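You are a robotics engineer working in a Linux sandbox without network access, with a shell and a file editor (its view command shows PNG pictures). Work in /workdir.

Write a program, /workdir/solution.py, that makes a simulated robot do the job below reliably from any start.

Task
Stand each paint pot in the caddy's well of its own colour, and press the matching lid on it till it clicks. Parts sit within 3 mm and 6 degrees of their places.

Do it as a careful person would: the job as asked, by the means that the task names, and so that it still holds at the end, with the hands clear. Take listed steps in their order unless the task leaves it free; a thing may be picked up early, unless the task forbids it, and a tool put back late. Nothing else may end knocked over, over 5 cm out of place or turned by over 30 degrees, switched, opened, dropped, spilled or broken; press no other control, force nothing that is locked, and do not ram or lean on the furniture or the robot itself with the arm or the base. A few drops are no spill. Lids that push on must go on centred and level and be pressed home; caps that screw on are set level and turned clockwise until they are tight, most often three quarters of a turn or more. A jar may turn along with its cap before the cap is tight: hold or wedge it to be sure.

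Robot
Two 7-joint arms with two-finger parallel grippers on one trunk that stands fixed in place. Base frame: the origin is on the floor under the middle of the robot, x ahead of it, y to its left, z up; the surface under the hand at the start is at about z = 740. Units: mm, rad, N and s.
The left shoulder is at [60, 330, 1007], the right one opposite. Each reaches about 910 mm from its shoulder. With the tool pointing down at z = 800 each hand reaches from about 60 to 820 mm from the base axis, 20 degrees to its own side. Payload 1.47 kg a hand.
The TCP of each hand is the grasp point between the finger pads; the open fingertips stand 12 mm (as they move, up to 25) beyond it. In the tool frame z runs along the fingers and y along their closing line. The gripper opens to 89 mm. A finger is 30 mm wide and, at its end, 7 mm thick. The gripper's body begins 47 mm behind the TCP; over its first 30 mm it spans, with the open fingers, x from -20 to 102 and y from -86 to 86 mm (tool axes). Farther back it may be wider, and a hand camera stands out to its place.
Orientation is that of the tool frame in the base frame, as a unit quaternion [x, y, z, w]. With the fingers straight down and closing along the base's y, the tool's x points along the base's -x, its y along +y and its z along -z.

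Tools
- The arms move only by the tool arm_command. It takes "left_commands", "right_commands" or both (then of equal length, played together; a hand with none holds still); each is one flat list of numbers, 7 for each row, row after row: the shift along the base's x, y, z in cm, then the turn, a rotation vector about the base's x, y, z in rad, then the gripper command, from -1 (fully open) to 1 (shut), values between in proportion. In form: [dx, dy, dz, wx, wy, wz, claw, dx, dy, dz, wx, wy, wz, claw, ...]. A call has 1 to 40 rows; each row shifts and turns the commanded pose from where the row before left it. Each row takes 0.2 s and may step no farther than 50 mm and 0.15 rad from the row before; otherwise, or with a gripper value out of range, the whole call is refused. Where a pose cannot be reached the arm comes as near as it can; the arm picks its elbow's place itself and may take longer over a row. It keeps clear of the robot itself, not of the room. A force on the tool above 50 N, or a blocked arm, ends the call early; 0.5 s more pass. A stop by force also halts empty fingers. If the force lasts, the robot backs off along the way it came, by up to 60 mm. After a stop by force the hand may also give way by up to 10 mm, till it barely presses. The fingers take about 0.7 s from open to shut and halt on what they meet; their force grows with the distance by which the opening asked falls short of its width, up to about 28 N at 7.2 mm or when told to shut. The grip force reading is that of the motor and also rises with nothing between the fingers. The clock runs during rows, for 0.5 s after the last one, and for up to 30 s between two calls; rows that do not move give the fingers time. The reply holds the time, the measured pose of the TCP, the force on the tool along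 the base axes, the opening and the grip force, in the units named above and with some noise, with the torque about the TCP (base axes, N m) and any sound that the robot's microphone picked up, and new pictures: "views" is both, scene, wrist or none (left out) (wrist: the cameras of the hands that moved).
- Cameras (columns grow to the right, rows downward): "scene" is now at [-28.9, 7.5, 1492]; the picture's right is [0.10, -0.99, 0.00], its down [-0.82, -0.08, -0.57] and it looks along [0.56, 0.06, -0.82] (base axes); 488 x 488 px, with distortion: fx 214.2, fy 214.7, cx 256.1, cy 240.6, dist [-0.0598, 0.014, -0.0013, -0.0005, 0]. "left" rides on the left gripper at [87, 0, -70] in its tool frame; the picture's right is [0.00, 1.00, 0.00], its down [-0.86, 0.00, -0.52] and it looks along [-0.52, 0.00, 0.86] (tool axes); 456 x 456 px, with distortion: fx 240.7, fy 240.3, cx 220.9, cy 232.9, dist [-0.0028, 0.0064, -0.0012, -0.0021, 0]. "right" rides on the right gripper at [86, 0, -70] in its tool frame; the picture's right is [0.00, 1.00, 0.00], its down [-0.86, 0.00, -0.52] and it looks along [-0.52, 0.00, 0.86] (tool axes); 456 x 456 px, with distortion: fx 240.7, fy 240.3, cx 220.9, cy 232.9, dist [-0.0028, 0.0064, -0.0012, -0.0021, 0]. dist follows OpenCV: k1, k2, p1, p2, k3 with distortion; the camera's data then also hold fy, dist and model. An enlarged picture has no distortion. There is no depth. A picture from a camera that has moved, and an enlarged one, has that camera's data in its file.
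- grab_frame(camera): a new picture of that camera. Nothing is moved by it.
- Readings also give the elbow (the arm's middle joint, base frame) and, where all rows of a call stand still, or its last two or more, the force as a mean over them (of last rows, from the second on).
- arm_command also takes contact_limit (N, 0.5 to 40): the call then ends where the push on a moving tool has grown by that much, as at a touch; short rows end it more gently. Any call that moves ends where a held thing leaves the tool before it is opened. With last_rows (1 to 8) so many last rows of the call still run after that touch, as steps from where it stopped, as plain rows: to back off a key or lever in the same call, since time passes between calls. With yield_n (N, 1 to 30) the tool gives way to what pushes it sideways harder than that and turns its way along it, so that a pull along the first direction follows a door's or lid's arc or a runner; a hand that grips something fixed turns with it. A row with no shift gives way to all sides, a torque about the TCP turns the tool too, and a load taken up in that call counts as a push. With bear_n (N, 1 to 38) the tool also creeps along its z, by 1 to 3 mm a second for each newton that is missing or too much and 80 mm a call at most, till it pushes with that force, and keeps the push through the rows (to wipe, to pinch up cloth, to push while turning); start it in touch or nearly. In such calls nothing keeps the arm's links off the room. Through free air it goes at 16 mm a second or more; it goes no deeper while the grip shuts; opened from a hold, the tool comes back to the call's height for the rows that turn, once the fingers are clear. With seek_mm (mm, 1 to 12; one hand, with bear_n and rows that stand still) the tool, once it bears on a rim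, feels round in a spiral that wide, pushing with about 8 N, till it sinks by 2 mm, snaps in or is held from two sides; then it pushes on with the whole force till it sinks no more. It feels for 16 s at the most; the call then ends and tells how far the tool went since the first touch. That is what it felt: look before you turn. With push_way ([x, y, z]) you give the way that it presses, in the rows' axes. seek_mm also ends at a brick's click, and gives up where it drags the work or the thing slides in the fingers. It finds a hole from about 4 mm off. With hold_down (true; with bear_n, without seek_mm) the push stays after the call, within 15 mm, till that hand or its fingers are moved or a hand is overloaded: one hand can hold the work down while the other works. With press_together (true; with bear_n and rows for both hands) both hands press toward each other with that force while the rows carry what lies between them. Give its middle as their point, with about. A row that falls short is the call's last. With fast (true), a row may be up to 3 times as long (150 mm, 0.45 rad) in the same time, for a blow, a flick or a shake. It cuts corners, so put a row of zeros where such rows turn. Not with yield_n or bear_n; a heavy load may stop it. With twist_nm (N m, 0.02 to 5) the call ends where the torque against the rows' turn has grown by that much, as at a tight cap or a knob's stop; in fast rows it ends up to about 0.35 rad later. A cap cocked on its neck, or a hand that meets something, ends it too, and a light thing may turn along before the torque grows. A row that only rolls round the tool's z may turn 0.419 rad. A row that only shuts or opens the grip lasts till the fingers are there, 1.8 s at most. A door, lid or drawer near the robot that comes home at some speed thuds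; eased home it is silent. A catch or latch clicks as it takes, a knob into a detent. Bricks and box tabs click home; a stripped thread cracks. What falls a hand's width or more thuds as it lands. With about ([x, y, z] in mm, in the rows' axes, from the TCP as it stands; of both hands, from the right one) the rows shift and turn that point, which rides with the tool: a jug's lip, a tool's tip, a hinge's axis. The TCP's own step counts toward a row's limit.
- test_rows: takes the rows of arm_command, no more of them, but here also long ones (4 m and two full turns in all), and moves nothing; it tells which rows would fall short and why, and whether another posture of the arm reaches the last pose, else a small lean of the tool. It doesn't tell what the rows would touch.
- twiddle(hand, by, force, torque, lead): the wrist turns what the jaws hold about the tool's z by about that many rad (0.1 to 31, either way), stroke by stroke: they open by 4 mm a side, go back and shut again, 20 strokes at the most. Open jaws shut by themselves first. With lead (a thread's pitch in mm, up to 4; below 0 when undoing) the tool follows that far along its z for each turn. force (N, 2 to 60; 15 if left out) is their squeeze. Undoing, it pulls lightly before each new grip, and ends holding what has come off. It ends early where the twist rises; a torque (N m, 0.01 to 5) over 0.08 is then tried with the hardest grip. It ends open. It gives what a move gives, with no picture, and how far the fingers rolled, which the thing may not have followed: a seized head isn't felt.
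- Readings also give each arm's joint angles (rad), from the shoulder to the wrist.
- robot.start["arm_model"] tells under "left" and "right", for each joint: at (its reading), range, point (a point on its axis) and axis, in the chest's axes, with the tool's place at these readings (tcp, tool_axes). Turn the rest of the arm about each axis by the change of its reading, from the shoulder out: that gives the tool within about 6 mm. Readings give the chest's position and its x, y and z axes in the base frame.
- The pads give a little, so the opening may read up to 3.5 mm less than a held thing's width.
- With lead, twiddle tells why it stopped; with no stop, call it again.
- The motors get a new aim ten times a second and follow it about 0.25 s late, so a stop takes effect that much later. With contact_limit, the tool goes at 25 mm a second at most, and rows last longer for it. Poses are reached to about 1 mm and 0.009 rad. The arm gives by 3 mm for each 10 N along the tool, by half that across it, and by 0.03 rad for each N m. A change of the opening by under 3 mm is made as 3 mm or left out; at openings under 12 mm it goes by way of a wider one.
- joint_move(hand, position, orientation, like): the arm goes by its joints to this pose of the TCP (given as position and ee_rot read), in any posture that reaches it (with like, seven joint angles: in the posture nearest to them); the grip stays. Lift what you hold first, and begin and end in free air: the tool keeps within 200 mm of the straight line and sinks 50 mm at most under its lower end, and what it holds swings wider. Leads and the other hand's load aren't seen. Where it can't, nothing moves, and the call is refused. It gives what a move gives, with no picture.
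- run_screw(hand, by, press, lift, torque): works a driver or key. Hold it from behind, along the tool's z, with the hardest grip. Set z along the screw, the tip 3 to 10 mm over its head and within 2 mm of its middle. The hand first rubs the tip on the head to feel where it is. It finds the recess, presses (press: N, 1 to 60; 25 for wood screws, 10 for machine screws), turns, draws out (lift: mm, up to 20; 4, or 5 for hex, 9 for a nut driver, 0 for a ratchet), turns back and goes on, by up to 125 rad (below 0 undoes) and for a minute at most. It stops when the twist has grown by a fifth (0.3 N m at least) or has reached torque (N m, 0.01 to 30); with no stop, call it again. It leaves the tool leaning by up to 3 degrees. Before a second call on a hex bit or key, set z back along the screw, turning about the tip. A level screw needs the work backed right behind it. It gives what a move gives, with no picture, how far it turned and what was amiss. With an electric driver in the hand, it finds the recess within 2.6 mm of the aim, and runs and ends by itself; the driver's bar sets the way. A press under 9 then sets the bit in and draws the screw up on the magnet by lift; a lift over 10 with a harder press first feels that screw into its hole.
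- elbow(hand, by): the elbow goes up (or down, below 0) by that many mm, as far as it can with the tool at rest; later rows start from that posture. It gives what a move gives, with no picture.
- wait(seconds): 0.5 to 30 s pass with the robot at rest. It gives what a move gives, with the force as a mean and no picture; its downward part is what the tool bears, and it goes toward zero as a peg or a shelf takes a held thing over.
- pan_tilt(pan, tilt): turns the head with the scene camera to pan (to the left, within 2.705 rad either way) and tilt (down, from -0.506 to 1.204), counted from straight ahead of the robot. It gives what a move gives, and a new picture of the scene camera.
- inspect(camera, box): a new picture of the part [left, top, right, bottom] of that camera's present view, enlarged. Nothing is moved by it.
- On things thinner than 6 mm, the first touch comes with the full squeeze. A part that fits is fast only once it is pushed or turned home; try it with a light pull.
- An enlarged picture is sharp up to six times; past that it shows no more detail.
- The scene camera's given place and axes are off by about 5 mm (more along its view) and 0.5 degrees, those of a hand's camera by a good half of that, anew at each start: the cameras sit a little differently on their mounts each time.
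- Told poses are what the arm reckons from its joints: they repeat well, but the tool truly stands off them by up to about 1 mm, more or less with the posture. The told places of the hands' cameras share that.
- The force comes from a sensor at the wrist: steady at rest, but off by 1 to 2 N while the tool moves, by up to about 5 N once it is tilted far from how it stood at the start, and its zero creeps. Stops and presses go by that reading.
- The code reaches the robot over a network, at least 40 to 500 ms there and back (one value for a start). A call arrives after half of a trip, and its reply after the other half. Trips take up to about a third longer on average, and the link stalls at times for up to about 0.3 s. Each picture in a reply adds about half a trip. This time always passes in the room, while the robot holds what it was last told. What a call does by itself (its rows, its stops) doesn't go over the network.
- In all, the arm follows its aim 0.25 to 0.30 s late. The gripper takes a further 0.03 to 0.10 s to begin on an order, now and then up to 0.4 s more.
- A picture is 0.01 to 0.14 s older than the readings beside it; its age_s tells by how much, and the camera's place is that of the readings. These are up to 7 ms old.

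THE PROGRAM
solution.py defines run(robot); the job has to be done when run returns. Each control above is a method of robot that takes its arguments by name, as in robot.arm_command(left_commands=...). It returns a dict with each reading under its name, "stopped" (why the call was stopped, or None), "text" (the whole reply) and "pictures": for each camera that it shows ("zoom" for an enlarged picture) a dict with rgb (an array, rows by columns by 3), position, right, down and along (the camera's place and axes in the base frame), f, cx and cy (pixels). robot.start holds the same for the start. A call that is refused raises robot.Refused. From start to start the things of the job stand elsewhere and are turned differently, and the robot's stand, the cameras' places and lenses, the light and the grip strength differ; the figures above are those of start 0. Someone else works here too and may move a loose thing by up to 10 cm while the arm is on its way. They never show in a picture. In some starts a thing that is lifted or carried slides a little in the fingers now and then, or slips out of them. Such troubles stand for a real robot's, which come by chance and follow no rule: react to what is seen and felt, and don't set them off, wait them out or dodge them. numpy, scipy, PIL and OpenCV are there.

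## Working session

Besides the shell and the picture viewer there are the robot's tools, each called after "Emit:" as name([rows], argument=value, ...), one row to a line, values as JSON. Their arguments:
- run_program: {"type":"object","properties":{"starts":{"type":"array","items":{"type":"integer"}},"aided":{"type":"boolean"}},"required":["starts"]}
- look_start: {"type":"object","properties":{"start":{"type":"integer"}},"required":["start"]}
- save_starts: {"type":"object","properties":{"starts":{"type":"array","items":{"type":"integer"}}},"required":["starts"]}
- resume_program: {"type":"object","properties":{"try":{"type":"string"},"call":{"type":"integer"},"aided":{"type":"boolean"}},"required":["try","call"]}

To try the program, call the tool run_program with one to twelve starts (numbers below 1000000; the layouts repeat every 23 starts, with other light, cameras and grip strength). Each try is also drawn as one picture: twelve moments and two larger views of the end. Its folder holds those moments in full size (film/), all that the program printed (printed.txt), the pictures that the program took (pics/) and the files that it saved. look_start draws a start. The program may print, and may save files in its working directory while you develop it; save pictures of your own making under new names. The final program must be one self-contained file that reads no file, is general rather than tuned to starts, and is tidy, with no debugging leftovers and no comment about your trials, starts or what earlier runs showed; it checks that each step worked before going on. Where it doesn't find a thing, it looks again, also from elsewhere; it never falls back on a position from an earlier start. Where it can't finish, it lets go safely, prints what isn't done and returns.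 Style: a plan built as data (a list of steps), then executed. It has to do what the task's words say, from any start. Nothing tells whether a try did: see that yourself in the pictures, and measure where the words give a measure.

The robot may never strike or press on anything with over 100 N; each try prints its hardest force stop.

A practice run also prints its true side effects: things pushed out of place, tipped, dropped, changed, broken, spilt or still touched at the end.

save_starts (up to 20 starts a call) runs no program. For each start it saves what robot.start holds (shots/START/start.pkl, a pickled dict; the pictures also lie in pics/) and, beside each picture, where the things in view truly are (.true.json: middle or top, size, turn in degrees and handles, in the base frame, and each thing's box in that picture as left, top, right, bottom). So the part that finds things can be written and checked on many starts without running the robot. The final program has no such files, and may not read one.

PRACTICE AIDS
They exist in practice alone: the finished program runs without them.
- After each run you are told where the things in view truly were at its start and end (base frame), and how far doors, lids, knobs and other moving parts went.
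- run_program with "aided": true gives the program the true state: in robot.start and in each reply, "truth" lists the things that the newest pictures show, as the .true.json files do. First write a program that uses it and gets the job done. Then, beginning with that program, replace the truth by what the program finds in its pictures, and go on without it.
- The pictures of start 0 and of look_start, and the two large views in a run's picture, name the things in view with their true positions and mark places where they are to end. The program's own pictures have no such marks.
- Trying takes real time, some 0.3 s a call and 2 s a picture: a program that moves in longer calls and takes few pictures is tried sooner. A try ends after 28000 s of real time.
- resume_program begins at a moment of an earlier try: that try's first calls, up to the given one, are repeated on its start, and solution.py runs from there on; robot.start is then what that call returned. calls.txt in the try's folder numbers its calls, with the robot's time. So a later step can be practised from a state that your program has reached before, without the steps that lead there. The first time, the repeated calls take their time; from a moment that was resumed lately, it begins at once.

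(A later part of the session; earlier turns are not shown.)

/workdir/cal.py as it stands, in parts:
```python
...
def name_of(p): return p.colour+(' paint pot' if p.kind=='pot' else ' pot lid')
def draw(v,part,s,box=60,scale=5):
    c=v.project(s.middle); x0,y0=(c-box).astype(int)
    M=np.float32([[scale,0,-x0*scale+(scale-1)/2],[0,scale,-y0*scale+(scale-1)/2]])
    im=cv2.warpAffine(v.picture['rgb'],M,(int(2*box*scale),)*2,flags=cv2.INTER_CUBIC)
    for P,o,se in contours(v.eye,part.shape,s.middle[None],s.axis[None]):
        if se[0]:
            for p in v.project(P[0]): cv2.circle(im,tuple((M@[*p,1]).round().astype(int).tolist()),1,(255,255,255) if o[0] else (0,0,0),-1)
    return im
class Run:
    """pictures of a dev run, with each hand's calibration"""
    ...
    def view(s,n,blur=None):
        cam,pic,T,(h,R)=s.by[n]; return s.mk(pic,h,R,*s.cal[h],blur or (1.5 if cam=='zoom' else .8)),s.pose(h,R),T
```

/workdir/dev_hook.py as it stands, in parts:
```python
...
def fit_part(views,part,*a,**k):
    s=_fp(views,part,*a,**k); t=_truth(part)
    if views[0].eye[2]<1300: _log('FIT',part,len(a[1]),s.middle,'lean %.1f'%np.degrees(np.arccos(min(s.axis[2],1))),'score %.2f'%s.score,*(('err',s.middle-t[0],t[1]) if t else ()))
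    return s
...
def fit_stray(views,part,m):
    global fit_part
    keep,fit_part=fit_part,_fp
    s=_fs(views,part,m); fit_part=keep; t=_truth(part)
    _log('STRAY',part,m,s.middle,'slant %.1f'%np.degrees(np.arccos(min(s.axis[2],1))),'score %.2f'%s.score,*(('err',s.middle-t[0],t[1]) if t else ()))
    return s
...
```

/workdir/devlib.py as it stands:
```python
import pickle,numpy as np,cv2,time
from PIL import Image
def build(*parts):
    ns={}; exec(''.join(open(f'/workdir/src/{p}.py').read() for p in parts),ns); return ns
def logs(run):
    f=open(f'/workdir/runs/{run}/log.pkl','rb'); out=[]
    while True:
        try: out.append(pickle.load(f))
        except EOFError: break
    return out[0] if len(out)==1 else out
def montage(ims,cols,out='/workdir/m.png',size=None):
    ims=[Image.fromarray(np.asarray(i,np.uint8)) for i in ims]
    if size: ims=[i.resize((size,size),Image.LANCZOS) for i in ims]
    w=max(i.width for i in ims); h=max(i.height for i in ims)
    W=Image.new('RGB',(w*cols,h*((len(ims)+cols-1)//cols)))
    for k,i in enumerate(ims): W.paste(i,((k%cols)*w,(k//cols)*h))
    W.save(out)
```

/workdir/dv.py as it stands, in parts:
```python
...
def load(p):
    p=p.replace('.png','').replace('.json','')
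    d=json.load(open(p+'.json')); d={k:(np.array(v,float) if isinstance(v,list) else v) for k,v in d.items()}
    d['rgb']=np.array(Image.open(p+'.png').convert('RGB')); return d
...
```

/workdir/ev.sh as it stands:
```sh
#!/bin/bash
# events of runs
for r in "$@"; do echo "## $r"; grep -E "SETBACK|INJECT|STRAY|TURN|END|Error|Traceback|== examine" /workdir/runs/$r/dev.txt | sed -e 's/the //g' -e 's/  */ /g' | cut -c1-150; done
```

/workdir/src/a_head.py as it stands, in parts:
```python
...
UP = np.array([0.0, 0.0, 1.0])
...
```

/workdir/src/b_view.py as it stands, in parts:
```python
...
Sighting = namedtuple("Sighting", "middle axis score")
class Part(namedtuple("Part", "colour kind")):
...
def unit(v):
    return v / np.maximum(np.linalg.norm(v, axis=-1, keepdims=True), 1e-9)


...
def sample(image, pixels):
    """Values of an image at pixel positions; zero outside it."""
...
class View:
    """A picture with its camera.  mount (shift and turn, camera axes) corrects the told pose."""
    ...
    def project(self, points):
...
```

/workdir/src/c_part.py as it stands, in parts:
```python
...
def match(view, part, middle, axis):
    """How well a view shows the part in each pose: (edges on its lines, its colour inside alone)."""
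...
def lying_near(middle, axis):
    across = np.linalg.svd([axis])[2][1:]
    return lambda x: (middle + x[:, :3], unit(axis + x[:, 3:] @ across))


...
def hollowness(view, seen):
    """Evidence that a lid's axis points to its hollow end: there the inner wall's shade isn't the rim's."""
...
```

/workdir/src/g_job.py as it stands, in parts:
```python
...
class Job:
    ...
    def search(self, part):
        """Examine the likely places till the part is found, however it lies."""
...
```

Emit:
run_program(starts=[12,13,14,15,16,17], aided=true)

```text
start 12: the program ran to its end; ended at 894 s after 411 calls; force stops 0; side effects: none; picture: runs/015_start12/film.png
truly, at the start (base frame, mm): paint caddy middle [692.0, -20.0, 753.0], turned -90.0 degrees; red paint pot middle [764.0, 328.0, 759.0], turned -45.0 degrees; orange paint pot middle [470.0, 229.0, 759.0], turned 163.0 degrees; yellow paint pot middle [593.0, 359.0, 759.0], turned -5.0 degrees; green paint pot middle [618.0, 179.0, 759.0], turned -7.0 degrees; blue paint pot middle [604.0, 277.0, 759.0], turned 148.0 degrees; purple paint pot middle [566.0, 113.0, 759.0], turned 179.0 degrees; red pot lid middle [841.0, -383.0, 746.0], turned -175.0 degrees; orange pot lid middle [423.0, -61.0, 746.0], turned -97.0 degrees; yellow pot lid middle [567.0, -67.0, 746.0], turned 3.0 degrees; green pot lid middle [559.0, -164.0, 746.0], turned -149.0 degrees; blue pot lid middle [775.0, -370.0, 746.0], turned -92.0 degrees; purple pot lid middle [763.0, -243.0, 746.0], turned 102.0 degrees; painted ladybird middle [537.0, 420.0, 750.0], turned -90.0 degrees; red rose head middle [630.0, 421.0, 752.0], turned -90.0 degrees; pink daisy head middle [538.0, 505.0, 751.0], turned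 -90.0 degrees
truly, at the end (base frame, mm): paint caddy middle [693.0, -20.0, 753.0], turned -90.0 degrees; red paint pot middle [649.0, 92.0, 771.0], turned -68.0 degrees; orange paint pot middle [711.0, 71.0, 771.0], turned 155.0 degrees; yellow paint pot middle [737.0, 14.0, 771.0], turned -80.0 degrees; green paint pot middle [737.0, -53.0, 771.0], turned -28.0 degrees; blue paint pot middle [710.0, -110.0, 771.0], turned 118.0 degrees; purple paint pot middle [648.0, -131.0, 771.0], turned 156.0 degrees; red pot lid middle [649.0, 92.0, 788.0], turned -104.0 degrees; orange pot lid middle [711.0, 71.0, 788.0], turned -71.0 degrees; yellow pot lid middle [737.0, 14.0, 788.0], turned 106.0 degrees; green pot lid middle [737.0, -53.0, 788.0], turned -153.0 degrees; blue pot lid middle [710.0, -110.0, 788.0], turned -39.0 degrees; purple pot lid middle [648.0, -131.0, 788.0], turned 114.0 degrees; pink daisy head middle [538.0, 505.0, 751.0], turned -90.0 degrees; painted ladybird middle [537.0, 420.0, 750.0], turned -90.0 degrees; leaf pair middle [533.0, 600.0, 746.0], turned 9.0 degrees
Setback: injected drop of the yellow pot.
Setback: something is in the way of the left hand.
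Setback: injected drop of the yellow lid.
Setback: injected drop of the green lid.
All pots stand in their wells, lids clicked on.

start 13: the program ran to its end; ended at 944 s after 483 calls; force stops 0; side effects: none; picture: runs/015_start13/film.png
truly, at the start (base frame, mm): paint caddy middle [617.0, 50.0, 753.0], turned -4.0 degrees; red paint pot middle [602.0, 339.0, 759.0], turned 180.0 degrees; orange paint pot middle [869.0, 250.0, 759.0], turned -145.0 degrees; yellow paint pot middle [620.0, 226.0, 759.0], turned 119.0 degrees; green paint pot middle [619.0, -88.0, 759.0], turned 79.0 degrees; blue paint pot middle [830.0, 324.0, 759.0], turned -120.0 degrees; purple paint pot middle [372.0, 208.0, 759.0], turned -63.0 degrees; red pot lid middle [566.0, -180.0, 746.0], turned -47.0 degrees; orange pot lid middle [366.0, -292.0, 746.0], turned -7.0 degrees; yellow pot lid middle [738.0, -320.0, 746.0], turned 126.0 degrees; green pot lid middle [640.0, -202.0, 746.0], turned 79.0 degrees; blue pot lid middle [533.0, -255.0, 746.0], turned 20.0 degrees; purple pot lid middle [429.0, -115.0, 746.0], turned 165.0 degrees; painted ladybird middle [537.0, 420.0, 750.0], turned -90.0 degrees
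truly, at the end (base frame, mm): paint caddy middle [613.0, 50.0, 753.0], turned -4.0 degrees; red paint pot middle [499.0, 14.0, 771.0], turned 144.0 degrees; orange paint pot middle [525.0, 75.0, 771.0], turned -123.0 degrees; yellow paint pot middle [583.0, 96.0, 771.0], turned 106.0 degrees; green paint pot middle [649.0, 92.0, 771.0], turned 113.0 degrees; red pot lid middle [499.0, 14.0, 788.0], turned -26.0 degrees; orange pot lid middle [525.0, 75.0, 788.0], turned 71.0 degrees; yellow pot lid middle [583.0, 96.0, 788.0], turned 165.0 degrees; green pot lid middle [649.0, 92.0, 788.0], turned -27.0 degrees; blue pot lid middle [704.0, 62.0, 788.0], turned 43.0 degrees; purple pot lid middle [722.0, -1.0, 788.0], turned 161.0 degrees; pink daisy head middle [538.0, 505.0, 751.0], turned -90.0 degrees; painted ladybird middle [537.0, 420.0, 750.0], turned -90.0 degrees; leaf pair middle [533.0, 600.0, 746.0], turned 9.0 degrees; yellow daisy head middle [628.0, 505.0, 751.0], turned -90.0 degrees; red rose head middle [630.0, 421.0, 752.0], turned -90.0 degrees
Setback: injected drop of the purple pot.
Setback: injected drop of the green pot.
Setback: injected drop of the orange lid.
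Setback: the orange lid slipped out of the fingers.
Setback: injected drop of the green lid.
All pots stand in their wells, lids clicked on.

start 14: the program ran to its end; ended at 865 s after 446 calls; force stops 0; side effects: none; picture: runs/015_start14/film.png
truly, at the start (base frame, mm): paint caddy middle [673.0, -96.0, 753.0], turned -86.0 degrees; red paint pot middle [497.0, -109.0, 759.0], turned -34.0 degrees; orange paint pot middle [414.0, -127.0, 759.0], turned 69.0 degrees; yellow paint pot middle [476.0, 102.0, 759.0], turned 162.0 degrees; green paint pot middle [589.0, 116.0, 759.0], turned -77.0 degrees; blue paint pot middle [761.0, 136.0, 759.0], turned 20.0 degrees; purple paint pot middle [676.0, 122.0, 759.0], turned 14.0 degrees; red pot lid middle [606.0, -381.0, 746.0], turned 124.0 degrees; orange pot lid middle [479.0, -446.0, 746.0], turned 178.0 degrees; yellow pot lid middle [371.0, -346.0, 746.0], turned -100.0 degrees; green pot lid middle [477.0, -260.0, 746.0], turned -22.0 degrees; blue pot lid middle [687.0, -332.0, 746.0], turned -41.0 degrees; purple pot lid middle [768.0, -365.0, 746.0], turned -178.0 degrees
truly, at the end (base frame, mm): paint caddy middle [673.0, -96.0, 753.0], turned -86.0 degrees; red paint pot middle [621.0, 13.0, 771.0], turned -30.0 degrees; orange paint pot middle [685.0, -4.0, 771.0], turned 67.0 degrees; yellow paint pot middle [714.0, -59.0, 771.0], turned 137.0 degrees; green paint pot middle [719.0, -125.0, 771.0], turned -148.0 degrees; blue paint pot middle [697.0, -184.0, 771.0], turned -5.0 degrees; purple paint pot middle [637.0, -210.0, 771.0], turned -10.0 degrees; red pot lid middle [621.0, 13.0, 788.0], turned 164.0 degrees; orange pot lid middle [685.0, -4.0,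 788.0], turned 161.0 degrees; yellow pot lid middle [714.0, -59.0, 788.0], turned -66.0 degrees; green pot lid middle [719.0, -125.0, 788.0], turned -37.0 degrees; blue pot lid middle [697.0, -184.0, 788.0], turned -29.0 degrees; purple pot lid middle [637.0, -210.0, 788.0], turned -162.0 degrees; pink daisy head middle [538.0, 455.0, 751.0], turned -90.0 degrees; leaf pair middle [533.0, 550.0, 746.0], turned 9.0 degrees; painted ladybird middle [537.0, 370.0, 750.0], turned -90.0 degrees
Setback: the yellow pot isn't where it was.
Setback: injected drop of the yellow pot.
Setback: injected drop of the green pot.
Setback: injected drop of the red lid.
Setback: injected drop of the green lid.
All pots stand in their wells, lids clicked on.

start 15: the program ran to its end; ended at 992 s after 449 calls; force stops 0; side effects: none; picture: runs/015_start15/film.png
truly, at the start (base frame, mm): paint caddy middle [611.0, 66.0, 753.0], turned -86.0 degrees; red paint pot middle [683.0, 410.0, 759.0], turned 62.0 degrees; orange paint pot middle [592.0, 392.0, 759.0], turned -174.0 degrees; yellow paint pot middle [573.0, 294.0, 759.0], turned 77.0 degrees; green paint pot middle [450.0, 245.0, 759.0], turned 66.0 degrees; blue paint pot middle [663.0, 332.0, 759.0], turned 128.0 degrees; purple paint pot middle [454.0, 152.0, 759.0], turned -53.0 degrees; red pot lid middle [733.0, -146.0, 746.0], turned 104.0 degrees; orange pot lid middle [803.0, -272.0, 746.0], turned 117.0 degrees; yellow pot lid middle [820.0, -192.0, 746.0], turned -90.0 degrees; green pot lid middle [654.0, -270.0, 746.0], turned -42.0 degrees; blue pot lid middle [575.0, -141.0, 746.0], turned 131.0 degrees; purple pot lid middle [403.0, 7.0, 746.0], turned -146.0 degrees; painted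 ladybird middle [537.0, 520.0, 750.0], turned -90.0 degrees
truly, at the end (base frame, mm): paint caddy middle [611.0, 66.0, 753.0], turned -86.0 degrees; red paint pot middle [560.0, 175.0, 771.0], turned 38.0 degrees; orange paint pot middle [624.0, 158.0, 771.0], turned 164.0 degrees; yellow paint pot middle [653.0, 102.0, 771.0], turned 5.0 degrees; green paint pot middle [657.0, 36.0, 771.0], turned 52.0 degrees; blue paint pot middle [635.0, -22.0, 771.0], turned 96.0 degrees; purple paint pot middle [575.0, -48.0, 771.0], turned -64.0 degrees; red pot lid middle [560.0, 175.0, 788.0], turned 118.0 degrees; orange pot lid middle [624.0, 158.0, 788.0], turned -125.0 degrees; yellow pot lid middle [653.0, 102.0, 788.0], turned -65.0 degrees; green pot lid middle [657.0, 36.0, 788.0], turned 11.0 degrees; blue pot lid middle [635.0, -22.0, 788.0], turned 139.0 degrees; purple pot lid middle [575.0, -48.0, 788.0], turned -171.0 degrees; painted ladybird middle [537.0, 520.0, 750.0], turned -90.0 degrees; pink daisy head middle [538.0, 605.0, 751.0], turned -90.0 degrees; red rose head middle [630.0, 521.0, 752.0], turned -90.0 degrees
Setback: injected drop of the yellow pot.
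Setback: injected drop of the blue pot.
Setback: injected drop of the orange lid.
Setback: injected drop of the purple lid.
All pots stand in their wells, lids clicked on.

start 16: the program ran to its end; ended at 868 s after 468 calls; force stops 0; side effects: pc lid blue is still touched; picture: runs/015_start16/film.png
truly, at the start (base frame, mm): paint caddy middle [652.0, 35.0, 753.0], turned -89.0 degrees; red paint pot middle [595.0, 279.0, 759.0], turned -130.0 degrees; orange paint pot middle [473.0, 291.0, 759.0], turned 86.0 degrees; yellow paint pot middle [665.0, 257.0, 759.0], turned 164.0 degrees; green paint pot middle [552.0, 440.0, 759.0], turned 147.0 degrees; blue paint pot middle [702.0, 426.0, 759.0], turned -17.0 degrees; purple paint pot middle [785.0, 144.0, 759.0], turned 1.0 degrees; red pot lid middle [742.0, -160.0, 746.0], turned 121.0 degrees; orange pot lid middle [509.0, 50.0, 746.0], turned 147.0 degrees; yellow pot lid middle [438.0, 41.0, 746.0], turned -76.0 degrees; green pot lid middle [689.0, -268.0, 746.0], turned 6.0 degrees; blue pot lid middle [580.0, -270.0, 746.0], turned 174.0 degrees; purple pot lid middle [547.0, -185.0, 746.0], turned 26.0 degrees; painted ladybird middle [537.0, 520.0, 750.0], turned -90.0 degrees; red rose head middle [630.0, 521.0, 752.0], turned -90.0 degrees; pink daisy head middle [538.0, 605.0, 751.0], turned -90.0 degrees
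truly, at the end (base frame, mm): paint caddy middle [652.0, 35.0, 753.0], turned -89.0 degrees; green paint pot middle [697.0, 2.0, 771.0], turned 131.0 degrees; blue paint pot middle [672.0, -55.0, 771.0], turned -59.0 degrees; purple paint pot middle [610.0, -78.0, 771.0], turned -22.0 degrees; red pot lid middle [606.0, 146.0, 788.0], turned 133.0 degrees; orange pot lid middle [669.0, 125.0, 788.0], turned 160.0 degrees; yellow pot lid middle [696.0, 69.0, 788.0], turned -61.0 degrees; green pot lid middle [689.0, -268.0, 746.0], turned 6.0 degrees; blue pot lid middle [455.0, 2.0, 840.0], turned -174.0 degrees; purple pot lid middle [610.0, -78.0, 788.0], turned 15.0 degrees
Setback: injected drop of the red pot.
Setback: injected drop of the green pot.
Setback: injected drop of the purple lid.
Setback: injected drop of the blue lid.
Setback: the left arm fell short of its aim.
Setback: the left arm fell short of its aim.
Setback: the left arm fell short of its aim.
Setback: the left arm fell short of its aim.
Setback: the left arm fell short of its aim.
Setback: the left arm fell short of its aim.
Setback: the left arm fell short of its aim.
Setback: the left arm fell short of its aim.
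Setback: the left arm fell short of its aim.
Setback: the left arm fell short of its aim.
Setback: the left arm fell short of its aim.
Setback: the left arm fell short of its aim.
Setback: the left arm fell short of its aim.
Setback: the left arm fell short of its aim.
Not done: the blue lid isn't pressed on; the green lid isn't pressed on; the blue lid isn't in its place; the green lid isn't in its place.

start 17: the program ran to its end; ended at 977 s after 479 calls; force stops 0; side effects: none; picture: runs/015_start17/film.png
truly, at the start (base frame, mm): paint caddy middle [677.0, 28.0, 753.0], turned -95.0 degrees; red paint pot middle [374.0, 53.0, 759.0], turned 138.0 degrees; orange paint pot middle [539.0, 81.0, 759.0], turned -112.0 degrees; yellow paint pot middle [644.0, 340.0, 759.0], turned 8.0 degrees; green paint pot middle [577.0, 222.0, 759.0], turned 138.0 degrees; blue paint pot middle [587.0, 309.0, 759.0], turned -9.0 degrees; purple paint pot middle [462.0, 206.0, 759.0], turned -168.0 degrees; red pot lid middle [785.0, -248.0, 746.0], turned 8.0 degrees; orange pot lid middle [514.0, -251.0, 746.0], turned 119.0 degrees; yellow pot lid middle [507.0, -6.0, 746.0], turned 48.0 degrees; green pot lid middle [616.0, -308.0, 746.0], turned 135.0 degrees; blue pot lid middle [416.0, -328.0, 746.0], turned -88.0 degrees; purple pot lid middle [436.0, -116.0, 746.0], turned 140.0 degrees; painted ladybird middle [537.0, 420.0, 750.0], turned -90.0 degrees; pink daisy head middle [538.0, 505.0, 751.0], turned -90.0 degrees; red rose head middle [630.0, 421.0, 752.0], turned -90.0 degrees
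truly, at the end (base frame, mm): paint caddy middle [677.0, 28.0, 753.0], turned -94.0 degrees; red paint pot middle [641.0, 143.0, 771.0], turned 160.0 degrees; orange paint pot middle [702.0, 116.0, 771.0], turned 46.0 degrees; yellow paint pot middle [723.0, 58.0, 771.0], turned -16.0 degrees; green paint pot middle [718.0, -9.0, 771.0], turned 99.0 degrees; blue paint pot middle [687.0, -63.0, 771.0], turned -39.0 degrees; purple paint pot middle [624.0, -80.0, 771.0], turned 169.0 degrees; red pot lid middle [641.0, 143.0, 788.0], turned 26.0 degrees; orange pot lid middle [702.0, 116.0, 788.0], turned 30.0 degrees; yellow pot lid middle [723.0, 58.0, 788.0], turned 62.0 degrees; green pot lid middle [718.0, -9.0, 788.0], turned 174.0 degrees; blue pot lid middle [687.0, -63.0, 788.0], turned -65.0 degrees; purple pot lid middle [624.0, -80.0, 788.0], turned 133.0 degrees; pink daisy head middle [538.0, 505.0, 751.0], turned -90.0 degrees; painted ladybird middle [537.0, 420.0, 750.0], turned -90.0 degrees; leaf pair middle [533.0, 600.0, 746.0], turned 9.0 degrees
Setback: injected drop of the orange pot.
Setback: the purple pot isn't where it was.
Setback: injected drop of the green pot.
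Setback: injected drop of the yellow lid.
Setback: injected drop of the orange lid.
All pots stand in their wells, lids clicked on.
```

```bash
cd /workdir; ./ev.sh 015_start12 015_start13 015_start14 015_start15 015_start17 | grep -v "SETBACK injected"; ./ev.sh 015_start16 | grep -v "SETBACK injected" | uniq -f1
```

```text
## 015_start12
30 INJECT drop yellow pot
40 == examine yellow pot [517.5 73.6 759. ]
49 STRAY yellow pot [523.5 64.6 764. ] [520.9 71.2 758.2] slant 90.8 score 0.90 err [-0.1 -1.8 0.2] 90
49 TURN left [ 4.8 45.8] [-0. -0. 20.4]
59 == examine yellow pot [440. 80. 759.3]
68 STRAY yellow pot [443. 80. 767.] [441.7 79.7 758.8] slant 0.9 score 0.92 err [ 0.7 -1.3 -0.2] 0
141 INJECT flip blue pot
143 SETBACK something is in way of left hand
157 == examine blue pot [556.3 305.7 759. ]
166 STRAY blue pot [562.3 299.7 764. ] [560.5 300. 759.5] slant 1.3 score 1.01 err [ 0.5 -1. 0.5] 0
204 INJECT flip yellow lid
216 == examine yellow lid [374.2 132.5 746. ]
225 STRAY yellow lid [386.2 126.5 755. ] [382.2 130.3 746. ] slant 2.5 score 1.09 err [ 0.2 -1.7 -0. ] 0
348 INJECT drop green lid
358 == examine green lid [641. -88. 755.]
367 STRAY green lid [626. -85. 770.] [627.4 -84.4 772. ] slant 3.2 score 1.02 err [-0.6 -0.4 -0. ] 0
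367 TURN left [-40.2 3.1] [ 0. -0. 22.8]
378 == examine green lid [500. -80. 746.1]
388 STRAY green lid [500. -80. 758.] [499.5 -79.1 746.4] slant 3.6 score 1.05 err [-0.5 -0.1 0.4] 0
411 END real 2674 cpu 118 mem 253
## 015_start13
78 INJECT drop purple pot
88 == examine purple pot [521. -49. 755.]
97 STRAY purple pot [518. -49. 761.] [516.7 -51.3 758. ] slant 90.3 score 0.90 err [-0.3 0.7 -0. ] 90
97 TURN right [72.2 45.3] [ 0. -0. 20.4]
107 == examine purple pot [400. 140. 759.]
117 STRAY purple pot [400. 140. 764.] [400.3 139.5 759. ] slant 0.5 score 0.95 err [-0.7 -0.5 0. ] 0
161 INJECT lie green pot
174 == examine green pot [650.1 242.9 759. ]
183 STRAY green pot [653.1 242.9 764. ] [651.7 243.3 758.8] slant 1.9 score 0.97 err [-1.3 -0.7 -0.2] 0
229 INJECT drop orange lid
239 == examine orange lid [614. 584. 755.]
248 STRAY orange lid [605. 590. 770.] [623.2 585.1 759.8] slant 91.7 score 0.49 err [124.2 572.1 -29.2] 0
248 == examine orange lid [665. 581. 755.]
257 STRAY orange lid [710. 605. 779.] [717.6 622. 763.7] slant 77.9 score 0.66 err [218.6 609. -25.3] 0
257 == examine orange lid [524.3 75.1 789. ]
266 STRAY orange lid [524.3 75.1 767. ] [522. 74. 772.4] slant 21.1 score 0.48 err [ 23. 61. -16.6] 0
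274 == examine orange lid [668. 599. 755.]
283 STRAY orange lid [710. 617. 773.] [717.6 638.7 762.8] slant 78.3 score 0.65 err [218.6 625.7 -26.2] 0
283 == examine orange lid [473. -1. 755.]
293 STRAY orange lid [497. 14. 785.] [497.5 14.4 788.9] slant 2.0 score 1.06 err [-1.5 1.4 -0.1] 0
293 TURN right [41.9 -5. ] [ 0. 0. 19.8]
303 == examine orange lid [400. 160. 746.2]
313 STRAY orange lid [403. 157. 758.] [400.5 158.3 745.7] slant 1.2 score 1.06 err [-0.5 -0.7 -0.3] 0
321 SETBACK orange lid slipped out of fingers
329 == examine orange lid [418.1 146.1 746. ]
338 STRAY orange lid [418.1 146.1 758. ] [417.2 146. 746.1] slant 3.5 score 1.06 err [-0.8 -0. 0.1] 0
439 INJECT flip green lid
451 == examine green lid [ 624.7 -305.5 746. ]
460 STRAY green lid [ 624.7 -305.5 758. ] [ 621.3 -306.3 746.1] slant 4.3 score 1.00 err [-0.7 0.7 0.1] 0
483 END real 2764 cpu 154 mem 253
## 015_start14
24 SETBACK yellow pot isn't where it was
32 == examine yellow pot [549.6 100. 759. ]
41 STRAY yellow pot [549.6 94. 767. ] [549.5 95.5 758.9] slant 2.0 score 0.90 err [ 0.5 0.5 -0.1] 0
49 INJECT lie yellow pot
62 == examine yellow pot [504.1 100.6 759. ]
71 STRAY yellow pot [504.1 97.6 767. ] [505. 96.3 759.1] slant 1.6 score 0.92 err [-0. 0.3 0.1] 0
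158 INJECT drop green pot
168 == examine green pot [ 692. -139. 755.]
177 STRAY green pot [ 674. -133. 779.] [ 671.3 -130.8 784.6] slant 90.0 score 0.98 err [1.3 2.2 0.6] 90
177 TURN left [-61.1 45. ] [-0. 0. 20.4]
188 == examine green pot [ 480. -120. 759.4]
199 STRAY green pot [ 480. -126. 758.] [ 480.8 -118. 758. ] slant 1.8 score 0.95 err [ 0.8 1. -1. ] 0
269 INJECT flip red lid
281 == examine red lid [ 525.3 -362.6 746. ]
290 STRAY red lid [ 528.3 -362.6 758. ] [ 527.2 -361.9 744.7] slant 177.8 score 1.18 err [ 0.2 1.1 -1.3] 180
290 TURN right [-1.6 60.8] [-11. -0. 19.8]
300 == examine red lid [ 540. -380. 802.3]
309 STRAY red lid [ 564. -365. 758.] [ 562.1 -362.4 745.1] slant 2.5 score 1.09 err [ 1.1 1.6 -0.9] 0
382 INJECT drop green lid
393 == examine green lid [ 722. -229. 755.]
402 STRAY green lid [ 683. -205. 797.] [ 677.5 -205.9 799.6] slant 4.6 score 1.00 err [ 1.5 2.1 -0.4] 0
402 TURN right [33.6 20.3] [-11. 0. 19.8]
412 == examine green lid [ 640. -360. 746.4]
421 STRAY green lid [ 640. -360. 758.] [ 639.3 -358.4 746.7] slant 4.0 score 0.98 err [1.3 1.6 0.7] 0
446 END real 2645 cpu 151 mem 250
## 015_start15
30 INJECT lie yellow pot
42 == examine yellow pot [458. 389. 755.]
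51 STRAY yellow pot [461. 392. 764.] [456.8 393.2 757. ] slant 89.3 score 0.80 err [ 0.8 -0.8 -1. ] 90
51 TURN left [-64.1 44.3] [-0. 0. 20.4]
61 == examine yellow pot [460. 400. 759.1]
70 STRAY yellow pot [460. 397. 767.] [461.1 398.2 759.2] slant 0.3 score 0.76 err [ 1.1 -0.8 0.2] 0
137 INJECT drop blue pot
147 == examine blue pot [587. -13. 755.]
156 STRAY blue pot [557. -16. 779.] [558.8 -15.1 785.1] slant 3.6 score 0.78 err [ 0.8 -3.1 0.1] 0
156 TURN left [-56.2 -2.1] [-0. 0. 15.4]
167 == examine blue pot [ 440. -140. 759.3]
178 STRAY blue pot [ 440. -137. 770.] [ 438.7 -141.3 759.6] slant 2.5 score 0.86 err [-0.3 -2.3 0.6] 0
243 INJECT drop orange lid
253 == examine orange lid [605. 8. 755.]
262 STRAY orange lid [590. 8. 770.] [590.4 6.4 771.3] slant 3.2 score 0.97 err [ 1.4 -0.6 -0.7] 0
262 TURN left [-59.8 0.1] [ 0. -0. 22.8]
272 == examine orange lid [ 440. -140. 746.]
282 STRAY orange lid [ 440. -140. 758.] [ 438.6 -140.8 745.9] slant 3.5 score 1.06 err [ 0.6 -1.8 -0.1] 0
339 INJECT drop purple lid
349 == examine purple lid [566. 86. 755.]
358 STRAY purple lid [551. 83. 770.] [552.3 83.9 772. ] slant 3.2 score 0.95 err [ 1.3 -0.1 0. ] 0
358 TURN left [-18.4 0.2] [-0. 0. 22.8]
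368 == examine purple lid [420. 80. 746.3]
377 STRAY purple lid [420. 80. 758.] [419.5 79.9 745.6] slant 3.2 score 0.94 err [ 1.5 -1.1 -0.4] 0
449 END real 2978 cpu 151 mem 254
## 015_start17
46 INJECT lie orange pot
58 == examine orange pot [410. 329. 755.]
67 STRAY orange pot [413. 326. 764.] [410. 329.4 757. ] slant 91.0 score 0.78 err [-0. -1.6 -1. ] 90
67 TURN left [ 76.7 -31. ] [-0. 0. 15.4]
78 == examine orange pot [420. 340. 759.5]
87 STRAY orange pot [420. 346. 764.] [419.5 340. 759.2] slant 1.2 score 0.74 err [-0.5 -1. 0.2] 0
123 SETBACK purple pot isn't where it was
132 == examine purple pot [532.3 204.9 759. ]
141 STRAY purple pot [532.3 204.9 764. ] [532.2 205. 759. ] slant 2.6 score 0.96 err [-0.8 -1. 0. ] 0
171 == examine green pot [587. 224. 755.]
180 STRAY green pot [578. 221. 764.] [576.7 221.2 759.4] slant 1.6 score 1.01 err [-0.3 -0.8 0.4] 0
187 INJECT drop green pot
197 == examine green pot [455. -28. 755.]
206 STRAY green pot [455. -25. 761.] [450.4 -26. 757.6] slant 89.6 score 0.96 err [-0.6 0. -0.4] 90
206 TURN left [-35.9 44.6] [ 0. 0. 20.4]
218 == examine green pot [400. 80. 759.3]
227 STRAY green pot [403. 80. 764.] [401.5 79.2 759.2] slant 1.4 score 0.89 err [-0.5 -0.8 0.2] 0
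252 INJECT drop yellow lid
262 == examine yellow lid [617. -37. 755.]
271 STRAY yellow lid [605. -37. 770.] [605.8 -38.9 772.1] slant 0.3 score 1.13 err [-1.2 0.1 0.1] 0
271 TURN left [-36.4 0.1] [-0. 0. 22.8]
283 == examine yellow lid [480. 20. 746.2]
292 STRAY yellow lid [483. 17. 758.] [480.1 19.5 745.7] slant 3.4 score 1.10 err [-0.9 -0.5 -0.3] 0
321 INJECT flip orange lid
333 == examine orange lid [474.5 28.6 746. ]
342 STRAY orange lid [474.5 28.6 758. ] [474. 28.2 745.4] slant 176.2 score 1.17 err [-1. -0.8 -0.6] 180
342 TURN left [-32.3 62.2] [-11. -0. 19.8]
352 == examine orange lid [440. 40. 804.1]
361 STRAY orange lid [425. 1. 758.] [422.6 -2.9 746.2] slant 1.0 score 0.94 err [-0.4 -0.9 0.2] 0
479 END real 2837 cpu 168 mem 253
## 015_start16
60 INJECT drop red pot
70 == examine red pot [527. 611. 755.]
79 STRAY red pot [542. 608. 758.] [537. 603.3 747.3] slant 160.8 score 0.50 err [-64. 454.3 -30.7] 49
79 == examine red pot [632. 173. 755.]
88 STRAY red pot [602. 146. 767.] [600.4 148.8 777.8] slant 48.5 score 0.82 err [-0.6 -0.2 -0.2] 49
88 TURN left [-25.8 3.5] [ 0. -0. 20.4]
98 == examine red pot [480. 220. 759.4]
107 STRAY red pot [480. 220. 764.] [479.1 220.3 759.1] slant 0.7 score 0.94 err [ 0.1 -0.7 0.1] 0
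159 INJECT lie green pot
171 == examine green pot [590.3 418.6 759. ]
180 STRAY green pot [590.3 415.6 764. ] [589.2 414.8 759.3] slant 1.1 score 0.94 err [ 0.2 -0.2 0.3] 0
272 INJECT drop purple lid
282 == examine purple lid [659. -10. 755.]
291 STRAY purple lid [653. -7. 770.] [654. -6.4 772. ] slant 2.1 score 1.00 err [-1. -0.4 -0. ] 0
291 TURN left [-27.8 -1. ] [11. 0. 22.8]
302 == examine purple lid [460. 0. 746.4]
312 STRAY purple lid [460. 0. 758.] [459.8 0.3 746.3] slant 2.9 score 1.00 err [-1.2 -0.7 0.3] 0
341 INJECT drop blue lid
351 == examine blue lid [653. -34. 755.]
360 STRAY blue lid [647. -43. 776.] [643.8 -40.7 783.8] slant 37.4 score 0.92 err [-1.2 -0.7 -0.2] 38
360 TURN left [-3.1 30.5] [-11. 0. 19.8]
372 == examine blue lid [460. -40. 746.4]
383 STRAY blue lid [463. -40. 758.] [460.4 -41.2 744.8] slant 173.7 score 1.02 err [-0.6 -1.2 -1.2] 0
383 TURN right [124.8 61.6] [-11. 0. 22.8]
394 == examine blue lid [460. -60. 796.3]
403 STRAY blue lid [463. -21. 758.] [461.7 -10.9 745. ] slant 176.9 score 1.00 err [-0.3 -0.9 -1. ] 180
403 TURN left [-65.5 63. ] [-11. 0. 22.8]
416 SETBACK left arm fell short of its aim
468 END real 2601 cpu 152 mem 252
```

```bash
cd /workdir; sed -n '/^403 TURN/,/^421 /p' runs/015_start16/dev.txt | cut -c1-230; grep -E "STOCK" runs/015_start17/dev.txt | cut -c1-220; cat > t14.py <<'EOF'
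from cal import *
ims=[]
for run,n in(('015_start16',383),('015_start16',403),('015_start17',87),('015_start15',70)):
    r=Run(run); ns=[k for k in range(n-12,n+1) if k in r.by and r.by[k][0]=='zoom'][-3:]
    l=[l for l in open(f'runs/{run}/dev.txt') if l.startswith(f'{n} STRAY')][0].split(); p=Part(l[3],l[4]); T=r.by[n][2][name_of(p)]
    V=[r.view(k)[0] for k in ns]; s=fit_stray(V,p,np.array(T['centre'],float))
    print([round(float(hollowness(v,s)),3) for v in V],[np.round(match(v,p,s.middle[None],s.axis[None]),2).ravel() for v in V])
    ims+=[draw(v,p,s,110,1.5) for v in V]
montage(ims,3)
EOF
python t14.py
```

```text
403 TURN left [-65.5  63. ] [-11.    0.   22.8]
404   r a 14  [329.4, -479.3, 949.5] F [0.5, -0.2, -0.2] w 88.7 t 801.8  
405   r j 0  [330.0, -478.8, 949.9] F [0.6, -0.8, 0.0] w 88.7 t 806.0  [-0.501, -0.552, 0.0, 2.597, 0.0, 1.091, -0.501]
406   l a 12  [455.3, 2.7, 831.9] F [-0.7, 0.2, -0.4] w 56.4 t 810.0  
407   l a 14 ['contact_limit'] [453.6, 2.9, 765.0] F [-1.6, -0.1, 2.3] w 56.8 t 814.2  
408   l a 1  [453.2, 2.9, 765.7] F [-1.8, -0.4, 4.1] w 42.0 t 815.7  
409   l a 5  [454.0, 3.1, 830.2] F [-0.7, -0.3, -0.3] w 42.0 t 817.3  
410   l a 2  [453.7, 3.1, 829.7] F [-0.6, -0.2, 0.0] w 42.0 t 818.3  
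411 FIT the blue lid 4 [461.2 -11.  808.7] lean 176.8 score 0.74 err [ 0.2  0.  -1.3] 180
411 == set_down
412   l a 1  [453.8, 2.9, 832.2] F [-0.7, 0.2, 0.1] w 42.0 t 819.8  
413   l a 16  [454.4, -16.4, 857.5] F [-0.5, 0.1, 0.0] w 42.0 t 823.7 ['left hand out of reach, approached as far as the arm can: row 12 (row 12: joint 1 at its end (1 is at the shou'] 
414   l a 5  [454.3, -16.4, 857.5] F [-0.7, -0.1, 0.2] w 42.0 t 824.5 ['left hand out of reach, approached as far as the arm can: row 1 (row 1: joint 1 at its end (1 is at the should'] 
415   l a 5  [454.3, -16.4, 857.5] F [-0.7, -0.1, 0.3] w 42.0 t 825.3 ['left hand out of reach, approached as far as the arm can: row 1 (row 1: joint 1 at its end (1 is at the should'] 
416   l a 5  [454.3, -16.4, 857.5] F [-0.9, 0.0, 0.2] w 42.0 t 826.1 ['left hand out of reach, approached as far as the arm can: row 1 (row 1: joint 1 at its end (1 is at the should'] 
416 SETBACK the left arm fell short of its aim
416 == recover
416 == set_down
417   l a 6  [454.3, -16.4, 857.5] F [-0.5, -0.1, 0.0] w 42.0 t 826.9 ['left hand out of reach, approached as far as the arm can: row 1 (row 1: joint 1 at its end (1 is at the should'] 
418   l a 6  [454.3, -16.4, 857.5] F [-0.7, 0.0, -0.1] w 42.0 t 827.7 ['left hand out of reach, approached as far as the arm can: row 1 (row 1: joint 1 at its end (1 is at the should'] 
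419   l a 6  [454.3, -16.4, 857.5] F [-0.7, 0.0, 0.1] w 42.0 t 828.5 ['left hand out of reach, approached as far as the arm can: row 1 (row 1: joint 1 at its end (1 is at the should'] 
420   l a 6  [454.3, -16.4, 857.5] F [-1.0, -0.2, 0.1] w 42.0 t 829.3 ['left hand out of reach, approached as far as the arm can: row 1 (row 1: joint 1 at its end (1 is at the should'] 
420 SETBACK the left arm fell short of its aim
420 == recover
420 == set_down
421   l a 6  [454.3, -16.4, 857.5] F [-0.8, -0.1, 0.3] w 42.0 t 830.1 ['left hand out of reach, approached as far as the arm can: row 1 (row 1: joint 1 at its end (1 is at the should'] 
9 STOCK {'yelp': 0.91, 'orap': 1.15, 'redp': 1.2, 'purp': 1.08, 'blup': 1.1, 'grep': 0.98, 'yell': 1.28, 'oral': 1.27, 'redl': 1.24, 'purl': 1.17, 'blul': 1.18, 'grel': 1.13} [0. 0. 0.]
22 STOCK {'yelp': 0.91, 'orap': 1.15, 'redp': 1.2, 'purp': 1.08, 'blup': 1.1, 'grep': 0.98, 'yell': 1.28, 'oral': 1.27, 'redl': 1.24, 'purl': 1.17, 'blul': 1.18, 'grel': 1.13} [-7.  -3.1  0. ]
58 STOCK {'redp': 1.19, 'purp': 1.07, 'blup': 1.05, 'grep': 0.98, 'yell': 1.26, 'oral': 1.26, 'redl': 1.24, 'purl': 1.15, 'blul': 1.16, 'grel': 1.14} [-7.  -3.1  0. ]
132 STOCK {'purp': 1.12, 'blup': 1.04, 'yell': 1.26, 'oral': 1.26, 'redl': 1.24, 'purl': 1.15, 'blul': 1.17, 'grel': 1.14} [-7.  -3.1  0. ]
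197 STOCK {'yell': 1.26, 'oral': 1.26, 'redl': 1.24, 'purl': 1.16, 'blul': 1.16, 'grel': 1.13} [-7.  -3.1  0. ]
262 STOCK {'oral': 1.26, 'redl': 1.23, 'purl': 1.15, 'blul': 1.16, 'grel': 1.14} [-7.  -3.1  0. ]
333 STOCK {'oral': 1.3, 'redl': 1.24, 'purl': 1.15, 'blul': 1.17, 'grel': 1.14} [-7.  -3.1  0. ]
[0.0, -0.059, -0.061] [array([0.54, 1.  ]), array([0.55, 1.  ]), array([0.47, 1.  ])]
[-0.029, -0.072, -0.042] [array([0.63, 1.  ]), array([0.6, 1. ]), array([0.4 , 0.72])]
[-0.002, -0.047, -0.047] [array([0.53, 0.26]), array([0.54, 0.52]), array([0.51, 0.5 ])]
[-0.025, -0.039, -0.041] [array([0.58, 0.55]), array([0.51, 0.41]), array([0.46, 0.49])]
```

View /workdir/m.png

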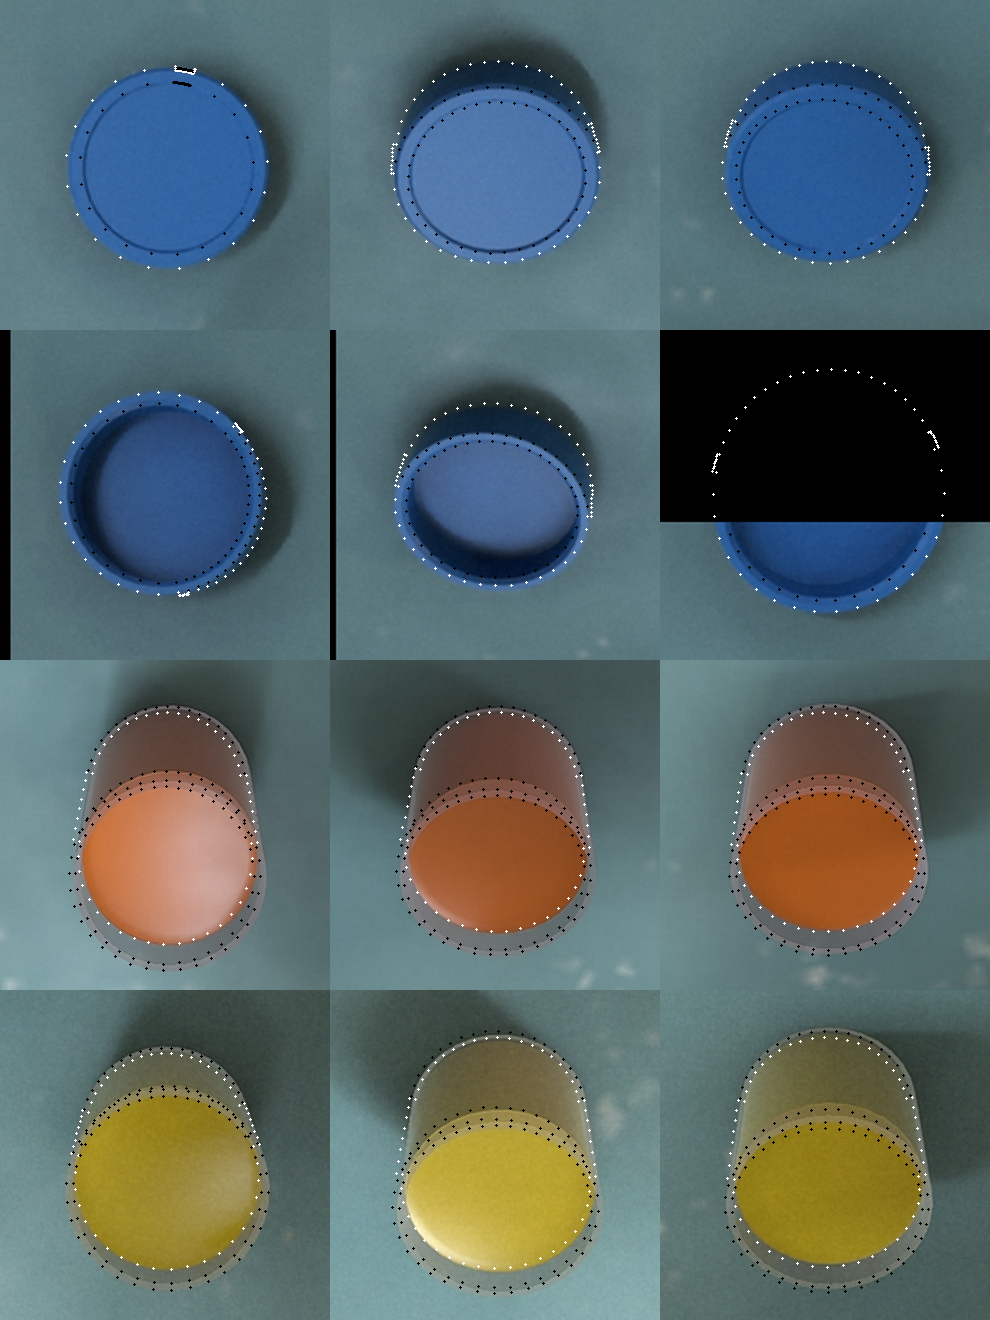

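```bash
cd /workdir; cat > t15.py <<'EOF'
from cal import *
import re,sys
out=[]
for run in ['014_start10']+['015_start%d'%k for k in range(12,18)]:
  r=Run(run)
  for l in open(f'runs/{run}/dev.txt'):
    m=re.match(r'(\d+) STRAY the (\w+) lid \[(.*?)\] \[(.*?)\] slant (\S+) score (\S+)',l)
    if m and float(m[6])>.8:
        n=int(m[1]); ns=[k for k in range(n-12,n+1) if k in r.by and r.by[k][0]=='zoom'][-3:]; V=[r.view(k)[0] for k in ns]; p=Part(m[2],'lid'); T=r.by[n][2][name_of(p)]
        mid=np.array(m[4].split(),float)
        if T['tilt'] in(0,180): ax=UP*(1 if T['tilt']==0 else -1)
        else:
            s=fit_stray(V,p,mid); ax=s.axis*(1 if (s.axis[2]>0)==(T['tilt']<90) else -1)
        S=[fit_part(V,p,lying_near(mid,ax*g),[2]*3+[.1]*2,effort=.4) for g in(1,-1)]
        for v in V: del v.masks,v.edges,v.chroma,v.open
        out.append((run[-2:],n,p.colour,T['tilt'],V,[tuple(s) for s in S]))
pickle.dump([(a,b,c,d,[(v.picture,v.eye,v.axes) for v in V],S) for a,b,c,d,V,S in out],open('hollow.pkl','wb'))
EOF
python t15.py; cat > t16.py <<'EOF'
from cal import *
def cues(view,seen):
    toward = unit(view.eye - seen.middle); slope = toward @ seen.axis; out = seen.axis * np.sign(slope)
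    away = unit(out * abs(slope) - toward); angles = np.linspace(-0.7, 0.7, 15)[:, None]
    arc = np.cos(angles) * away + np.sin(angles) * np.cross(out, away)
    tan=np.sqrt(1.001-slope**2)/abs(slope)
    def L(r): return np.log(sample(view.rgb, view.project(seen.middle + r*arc + 6*out)).sum(-1) + 9)
    width=min(9.5*tan,30)
    wall=L(min(18.3-0.55*width,15.7)); floor=L(max(18.3-width-5,-14)); rim=np.median([L(r) for r in(19,19.7,20.4)],0)
    return round(float(np.degrees(np.arccos(abs(slope))))),round(float(np.median(abs(wall-floor))),2),round(float(np.median(abs(wall-rim))),2)
for run,n,c,t,V,S in pickle.load(open('hollow.pkl','rb')):
    W=[]
    for pic,eye,axes in V:
        v=View.__new__(View); v.picture=pic; v.eye=eye; v.axes=axes; v.rgb=cv2.GaussianBlur(pic['rgb'].astype(np.float32),(0,0),1.5); W.append(v)
    print(run,n,c[:3],t,*[' '.join('%d:%.2f/%.2f'%cues(v,Sighting(*s)) for v in W[(t in(0,180)):])+' |' for s in S])
EOF
python t16.py | sort -k4 -n
cat runs/015*/dev.txt runs/014_start11/dev.txt | python -c "
import sys,re,numpy as np
L=sys.stdin.read().split('\n'); sh=[];post=[];pr=[]
for i,l in enumerate(L):
    if 'SHORT' in l: sh.append(float(l.split()[-1]))
    if 'snap' in l: pr.append(float(re.search(r'F \[\S+, \S+, (\S+)\]',l)[1]))
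print(sorted(sh)[:4],sorted(sh)[-8:]); print(sorted(pr))
"
```

```text
10 140 yel 0 31:0.01/0.02 29:0.01/0.01 | 27:0.01/0.03 26:0.01/0.00 |
10 201 yel 0 30:0.01/0.02 30:0.01/0.01 | 26:0.01/0.03 28:0.01/0.00 |
10 330 yel 0 25:0.02/0.03 30:0.00/0.03 | 27:0.02/0.02 29:0.00/0.03 |
12 225 yel 0 27:0.01/0.01 29:0.01/0.02 | 26:0.01/0.01 29:0.01/0.01 |
12 367 gre 0 36:0.01/0.01 30:0.08/0.07 | 32:0.01/0.01 28:0.08/0.05 |
12 388 gre 0 30:0.00/0.02 28:0.01/0.07 | 34:0.01/0.23 24:0.01/0.03 |
13 293 ora 0 33:0.02/0.01 32:0.01/0.05 | 29:0.01/0.02 35:0.02/0.02 |
13 313 ora 0 27:0.01/0.03 29:0.01/0.03 | 25:0.02/0.02 27:0.02/0.01 |
13 338 ora 0 28:0.02/0.04 30:0.01/0.04 | 28:0.01/0.02 25:0.01/0.03 |
13 460 gre 0 30:0.02/0.01 29:0.02/0.07 | 25:0.01/0.01 26:0.02/0.03 |
14 309 red 0 29:0.01/0.05 22:0.01/0.04 | 27:0.01/0.03 24:0.01/0.01 |
14 402 gre 0 50:0.00/0.00 38:0.01/0.00 | 47:0.00/0.00 34:0.01/0.00 |
14 421 gre 0 29:0.01/0.01 28:0.01/0.06 | 25:0.00/0.01 27:0.03/0.03 |
15 262 ora 0 33:0.01/0.02 36:0.02/0.02 | 32:0.01/0.03 34:0.02/0.01 |
15 282 ora 0 25:0.01/0.02 27:0.01/0.03 | 27:0.01/0.02 26:0.03/0.09 |
15 358 pur 0 33:0.01/0.02 37:0.02/0.05 | 35:0.01/0.08 32:0.02/0.01 |
15 377 pur 0 30:0.02/0.02 29:0.01/0.04 | 27:0.02/0.02 29:0.01/0.02 |
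16 291 pur 0 36:0.01/0.01 31:0.02/0.11 | 32:0.01/0.02 30:0.01/0.07 |
16 312 pur 0 32:0.00/0.03 28:0.01/0.01 | 30:0.01/0.04 29:0.01/0.01 |
16 383 blu 0 32:0.00/0.04 29:0.01/0.01 | 27:0.00/0.05 29:0.01/0.01 |
17 271 yel 0 33:0.00/0.03 31:0.05/0.10 | 31:0.00/0.04 30:0.05/0.04 |
17 292 yel 0 28:0.00/0.01 29:0.00/0.01 | 25:0.01/0.01 28:0.01/0.02 |
17 361 ora 0 17:0.04/0.02 35:0.01/0.04 | 19:0.04/0.03 33:0.01/0.04 |
16 360 blu 38 40:0.12/0.03 72:0.02/0.08 35:0.04/0.18 | 41:0.09/0.03 72:0.01/0.09 37:0.05/0.08 |
10 179 yel 94 85:0.19/0.12 83:0.30/0.42 70:0.02/0.33 | 85:0.12/0.01 83:0.30/0.47 69:0.05/0.18 |
10 308 yel 94 85:0.15/0.11 77:0.07/0.30 56:0.37/0.51 | 85:0.13/0.09 76:0.07/0.16 56:0.36/0.45 |
10 159 yel 180 29:1.04/0.98 24:0.39/0.64 | 28:0.91/1.07 26:0.38/0.62 |
10 220 yel 180 31:0.98/1.16 30:0.47/0.66 | 31:0.96/1.16 30:0.45/0.65 |
10 289 yel 180 26:0.34/0.66 28:0.45/0.80 | 27:0.32/0.66 27:0.44/0.79 |
10 349 yel 180 33:0.72/0.91 27:0.43/0.76 | 33:0.71/0.95 27:0.42/0.75 |
14 290 red 180 26:0.85/0.98 27:0.65/0.88 | 26:0.80/1.00 27:0.64/0.94 |
16 403 blu 180 37:1.36/0.96 17:0.32/0.47 | 37:1.35/1.14 17:0.34/0.51 |
17 342 ora 180 27:0.41/0.63 26:0.62/0.98 | 28:0.38/0.61 24:0.56/0.97 |
[-3.2, -2.1, -1.8, -1.5] [1.0, 1.0, 1.2, 1.3, 1.5, 1.5, 1.7, 4.1]
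[13.3, 13.4, 13.9, 14.3, 14.5, 14.7, 14.7, 16.0, 16.4, 16.5, 17.1, 17.4, 17.6, 17.8, 17.9, 17.9, 18.6, 18.6, 18.8, 19.0, 19.5, 19.6, 20.3, 20.9, 21.3, 22.2, 22.4, 23.2, 23.3, 23.5, 24.1, 24.7, 24.8, 25.0, 25.1, 25.8, 25.9, 27.0, 27.4, 29.6]
```

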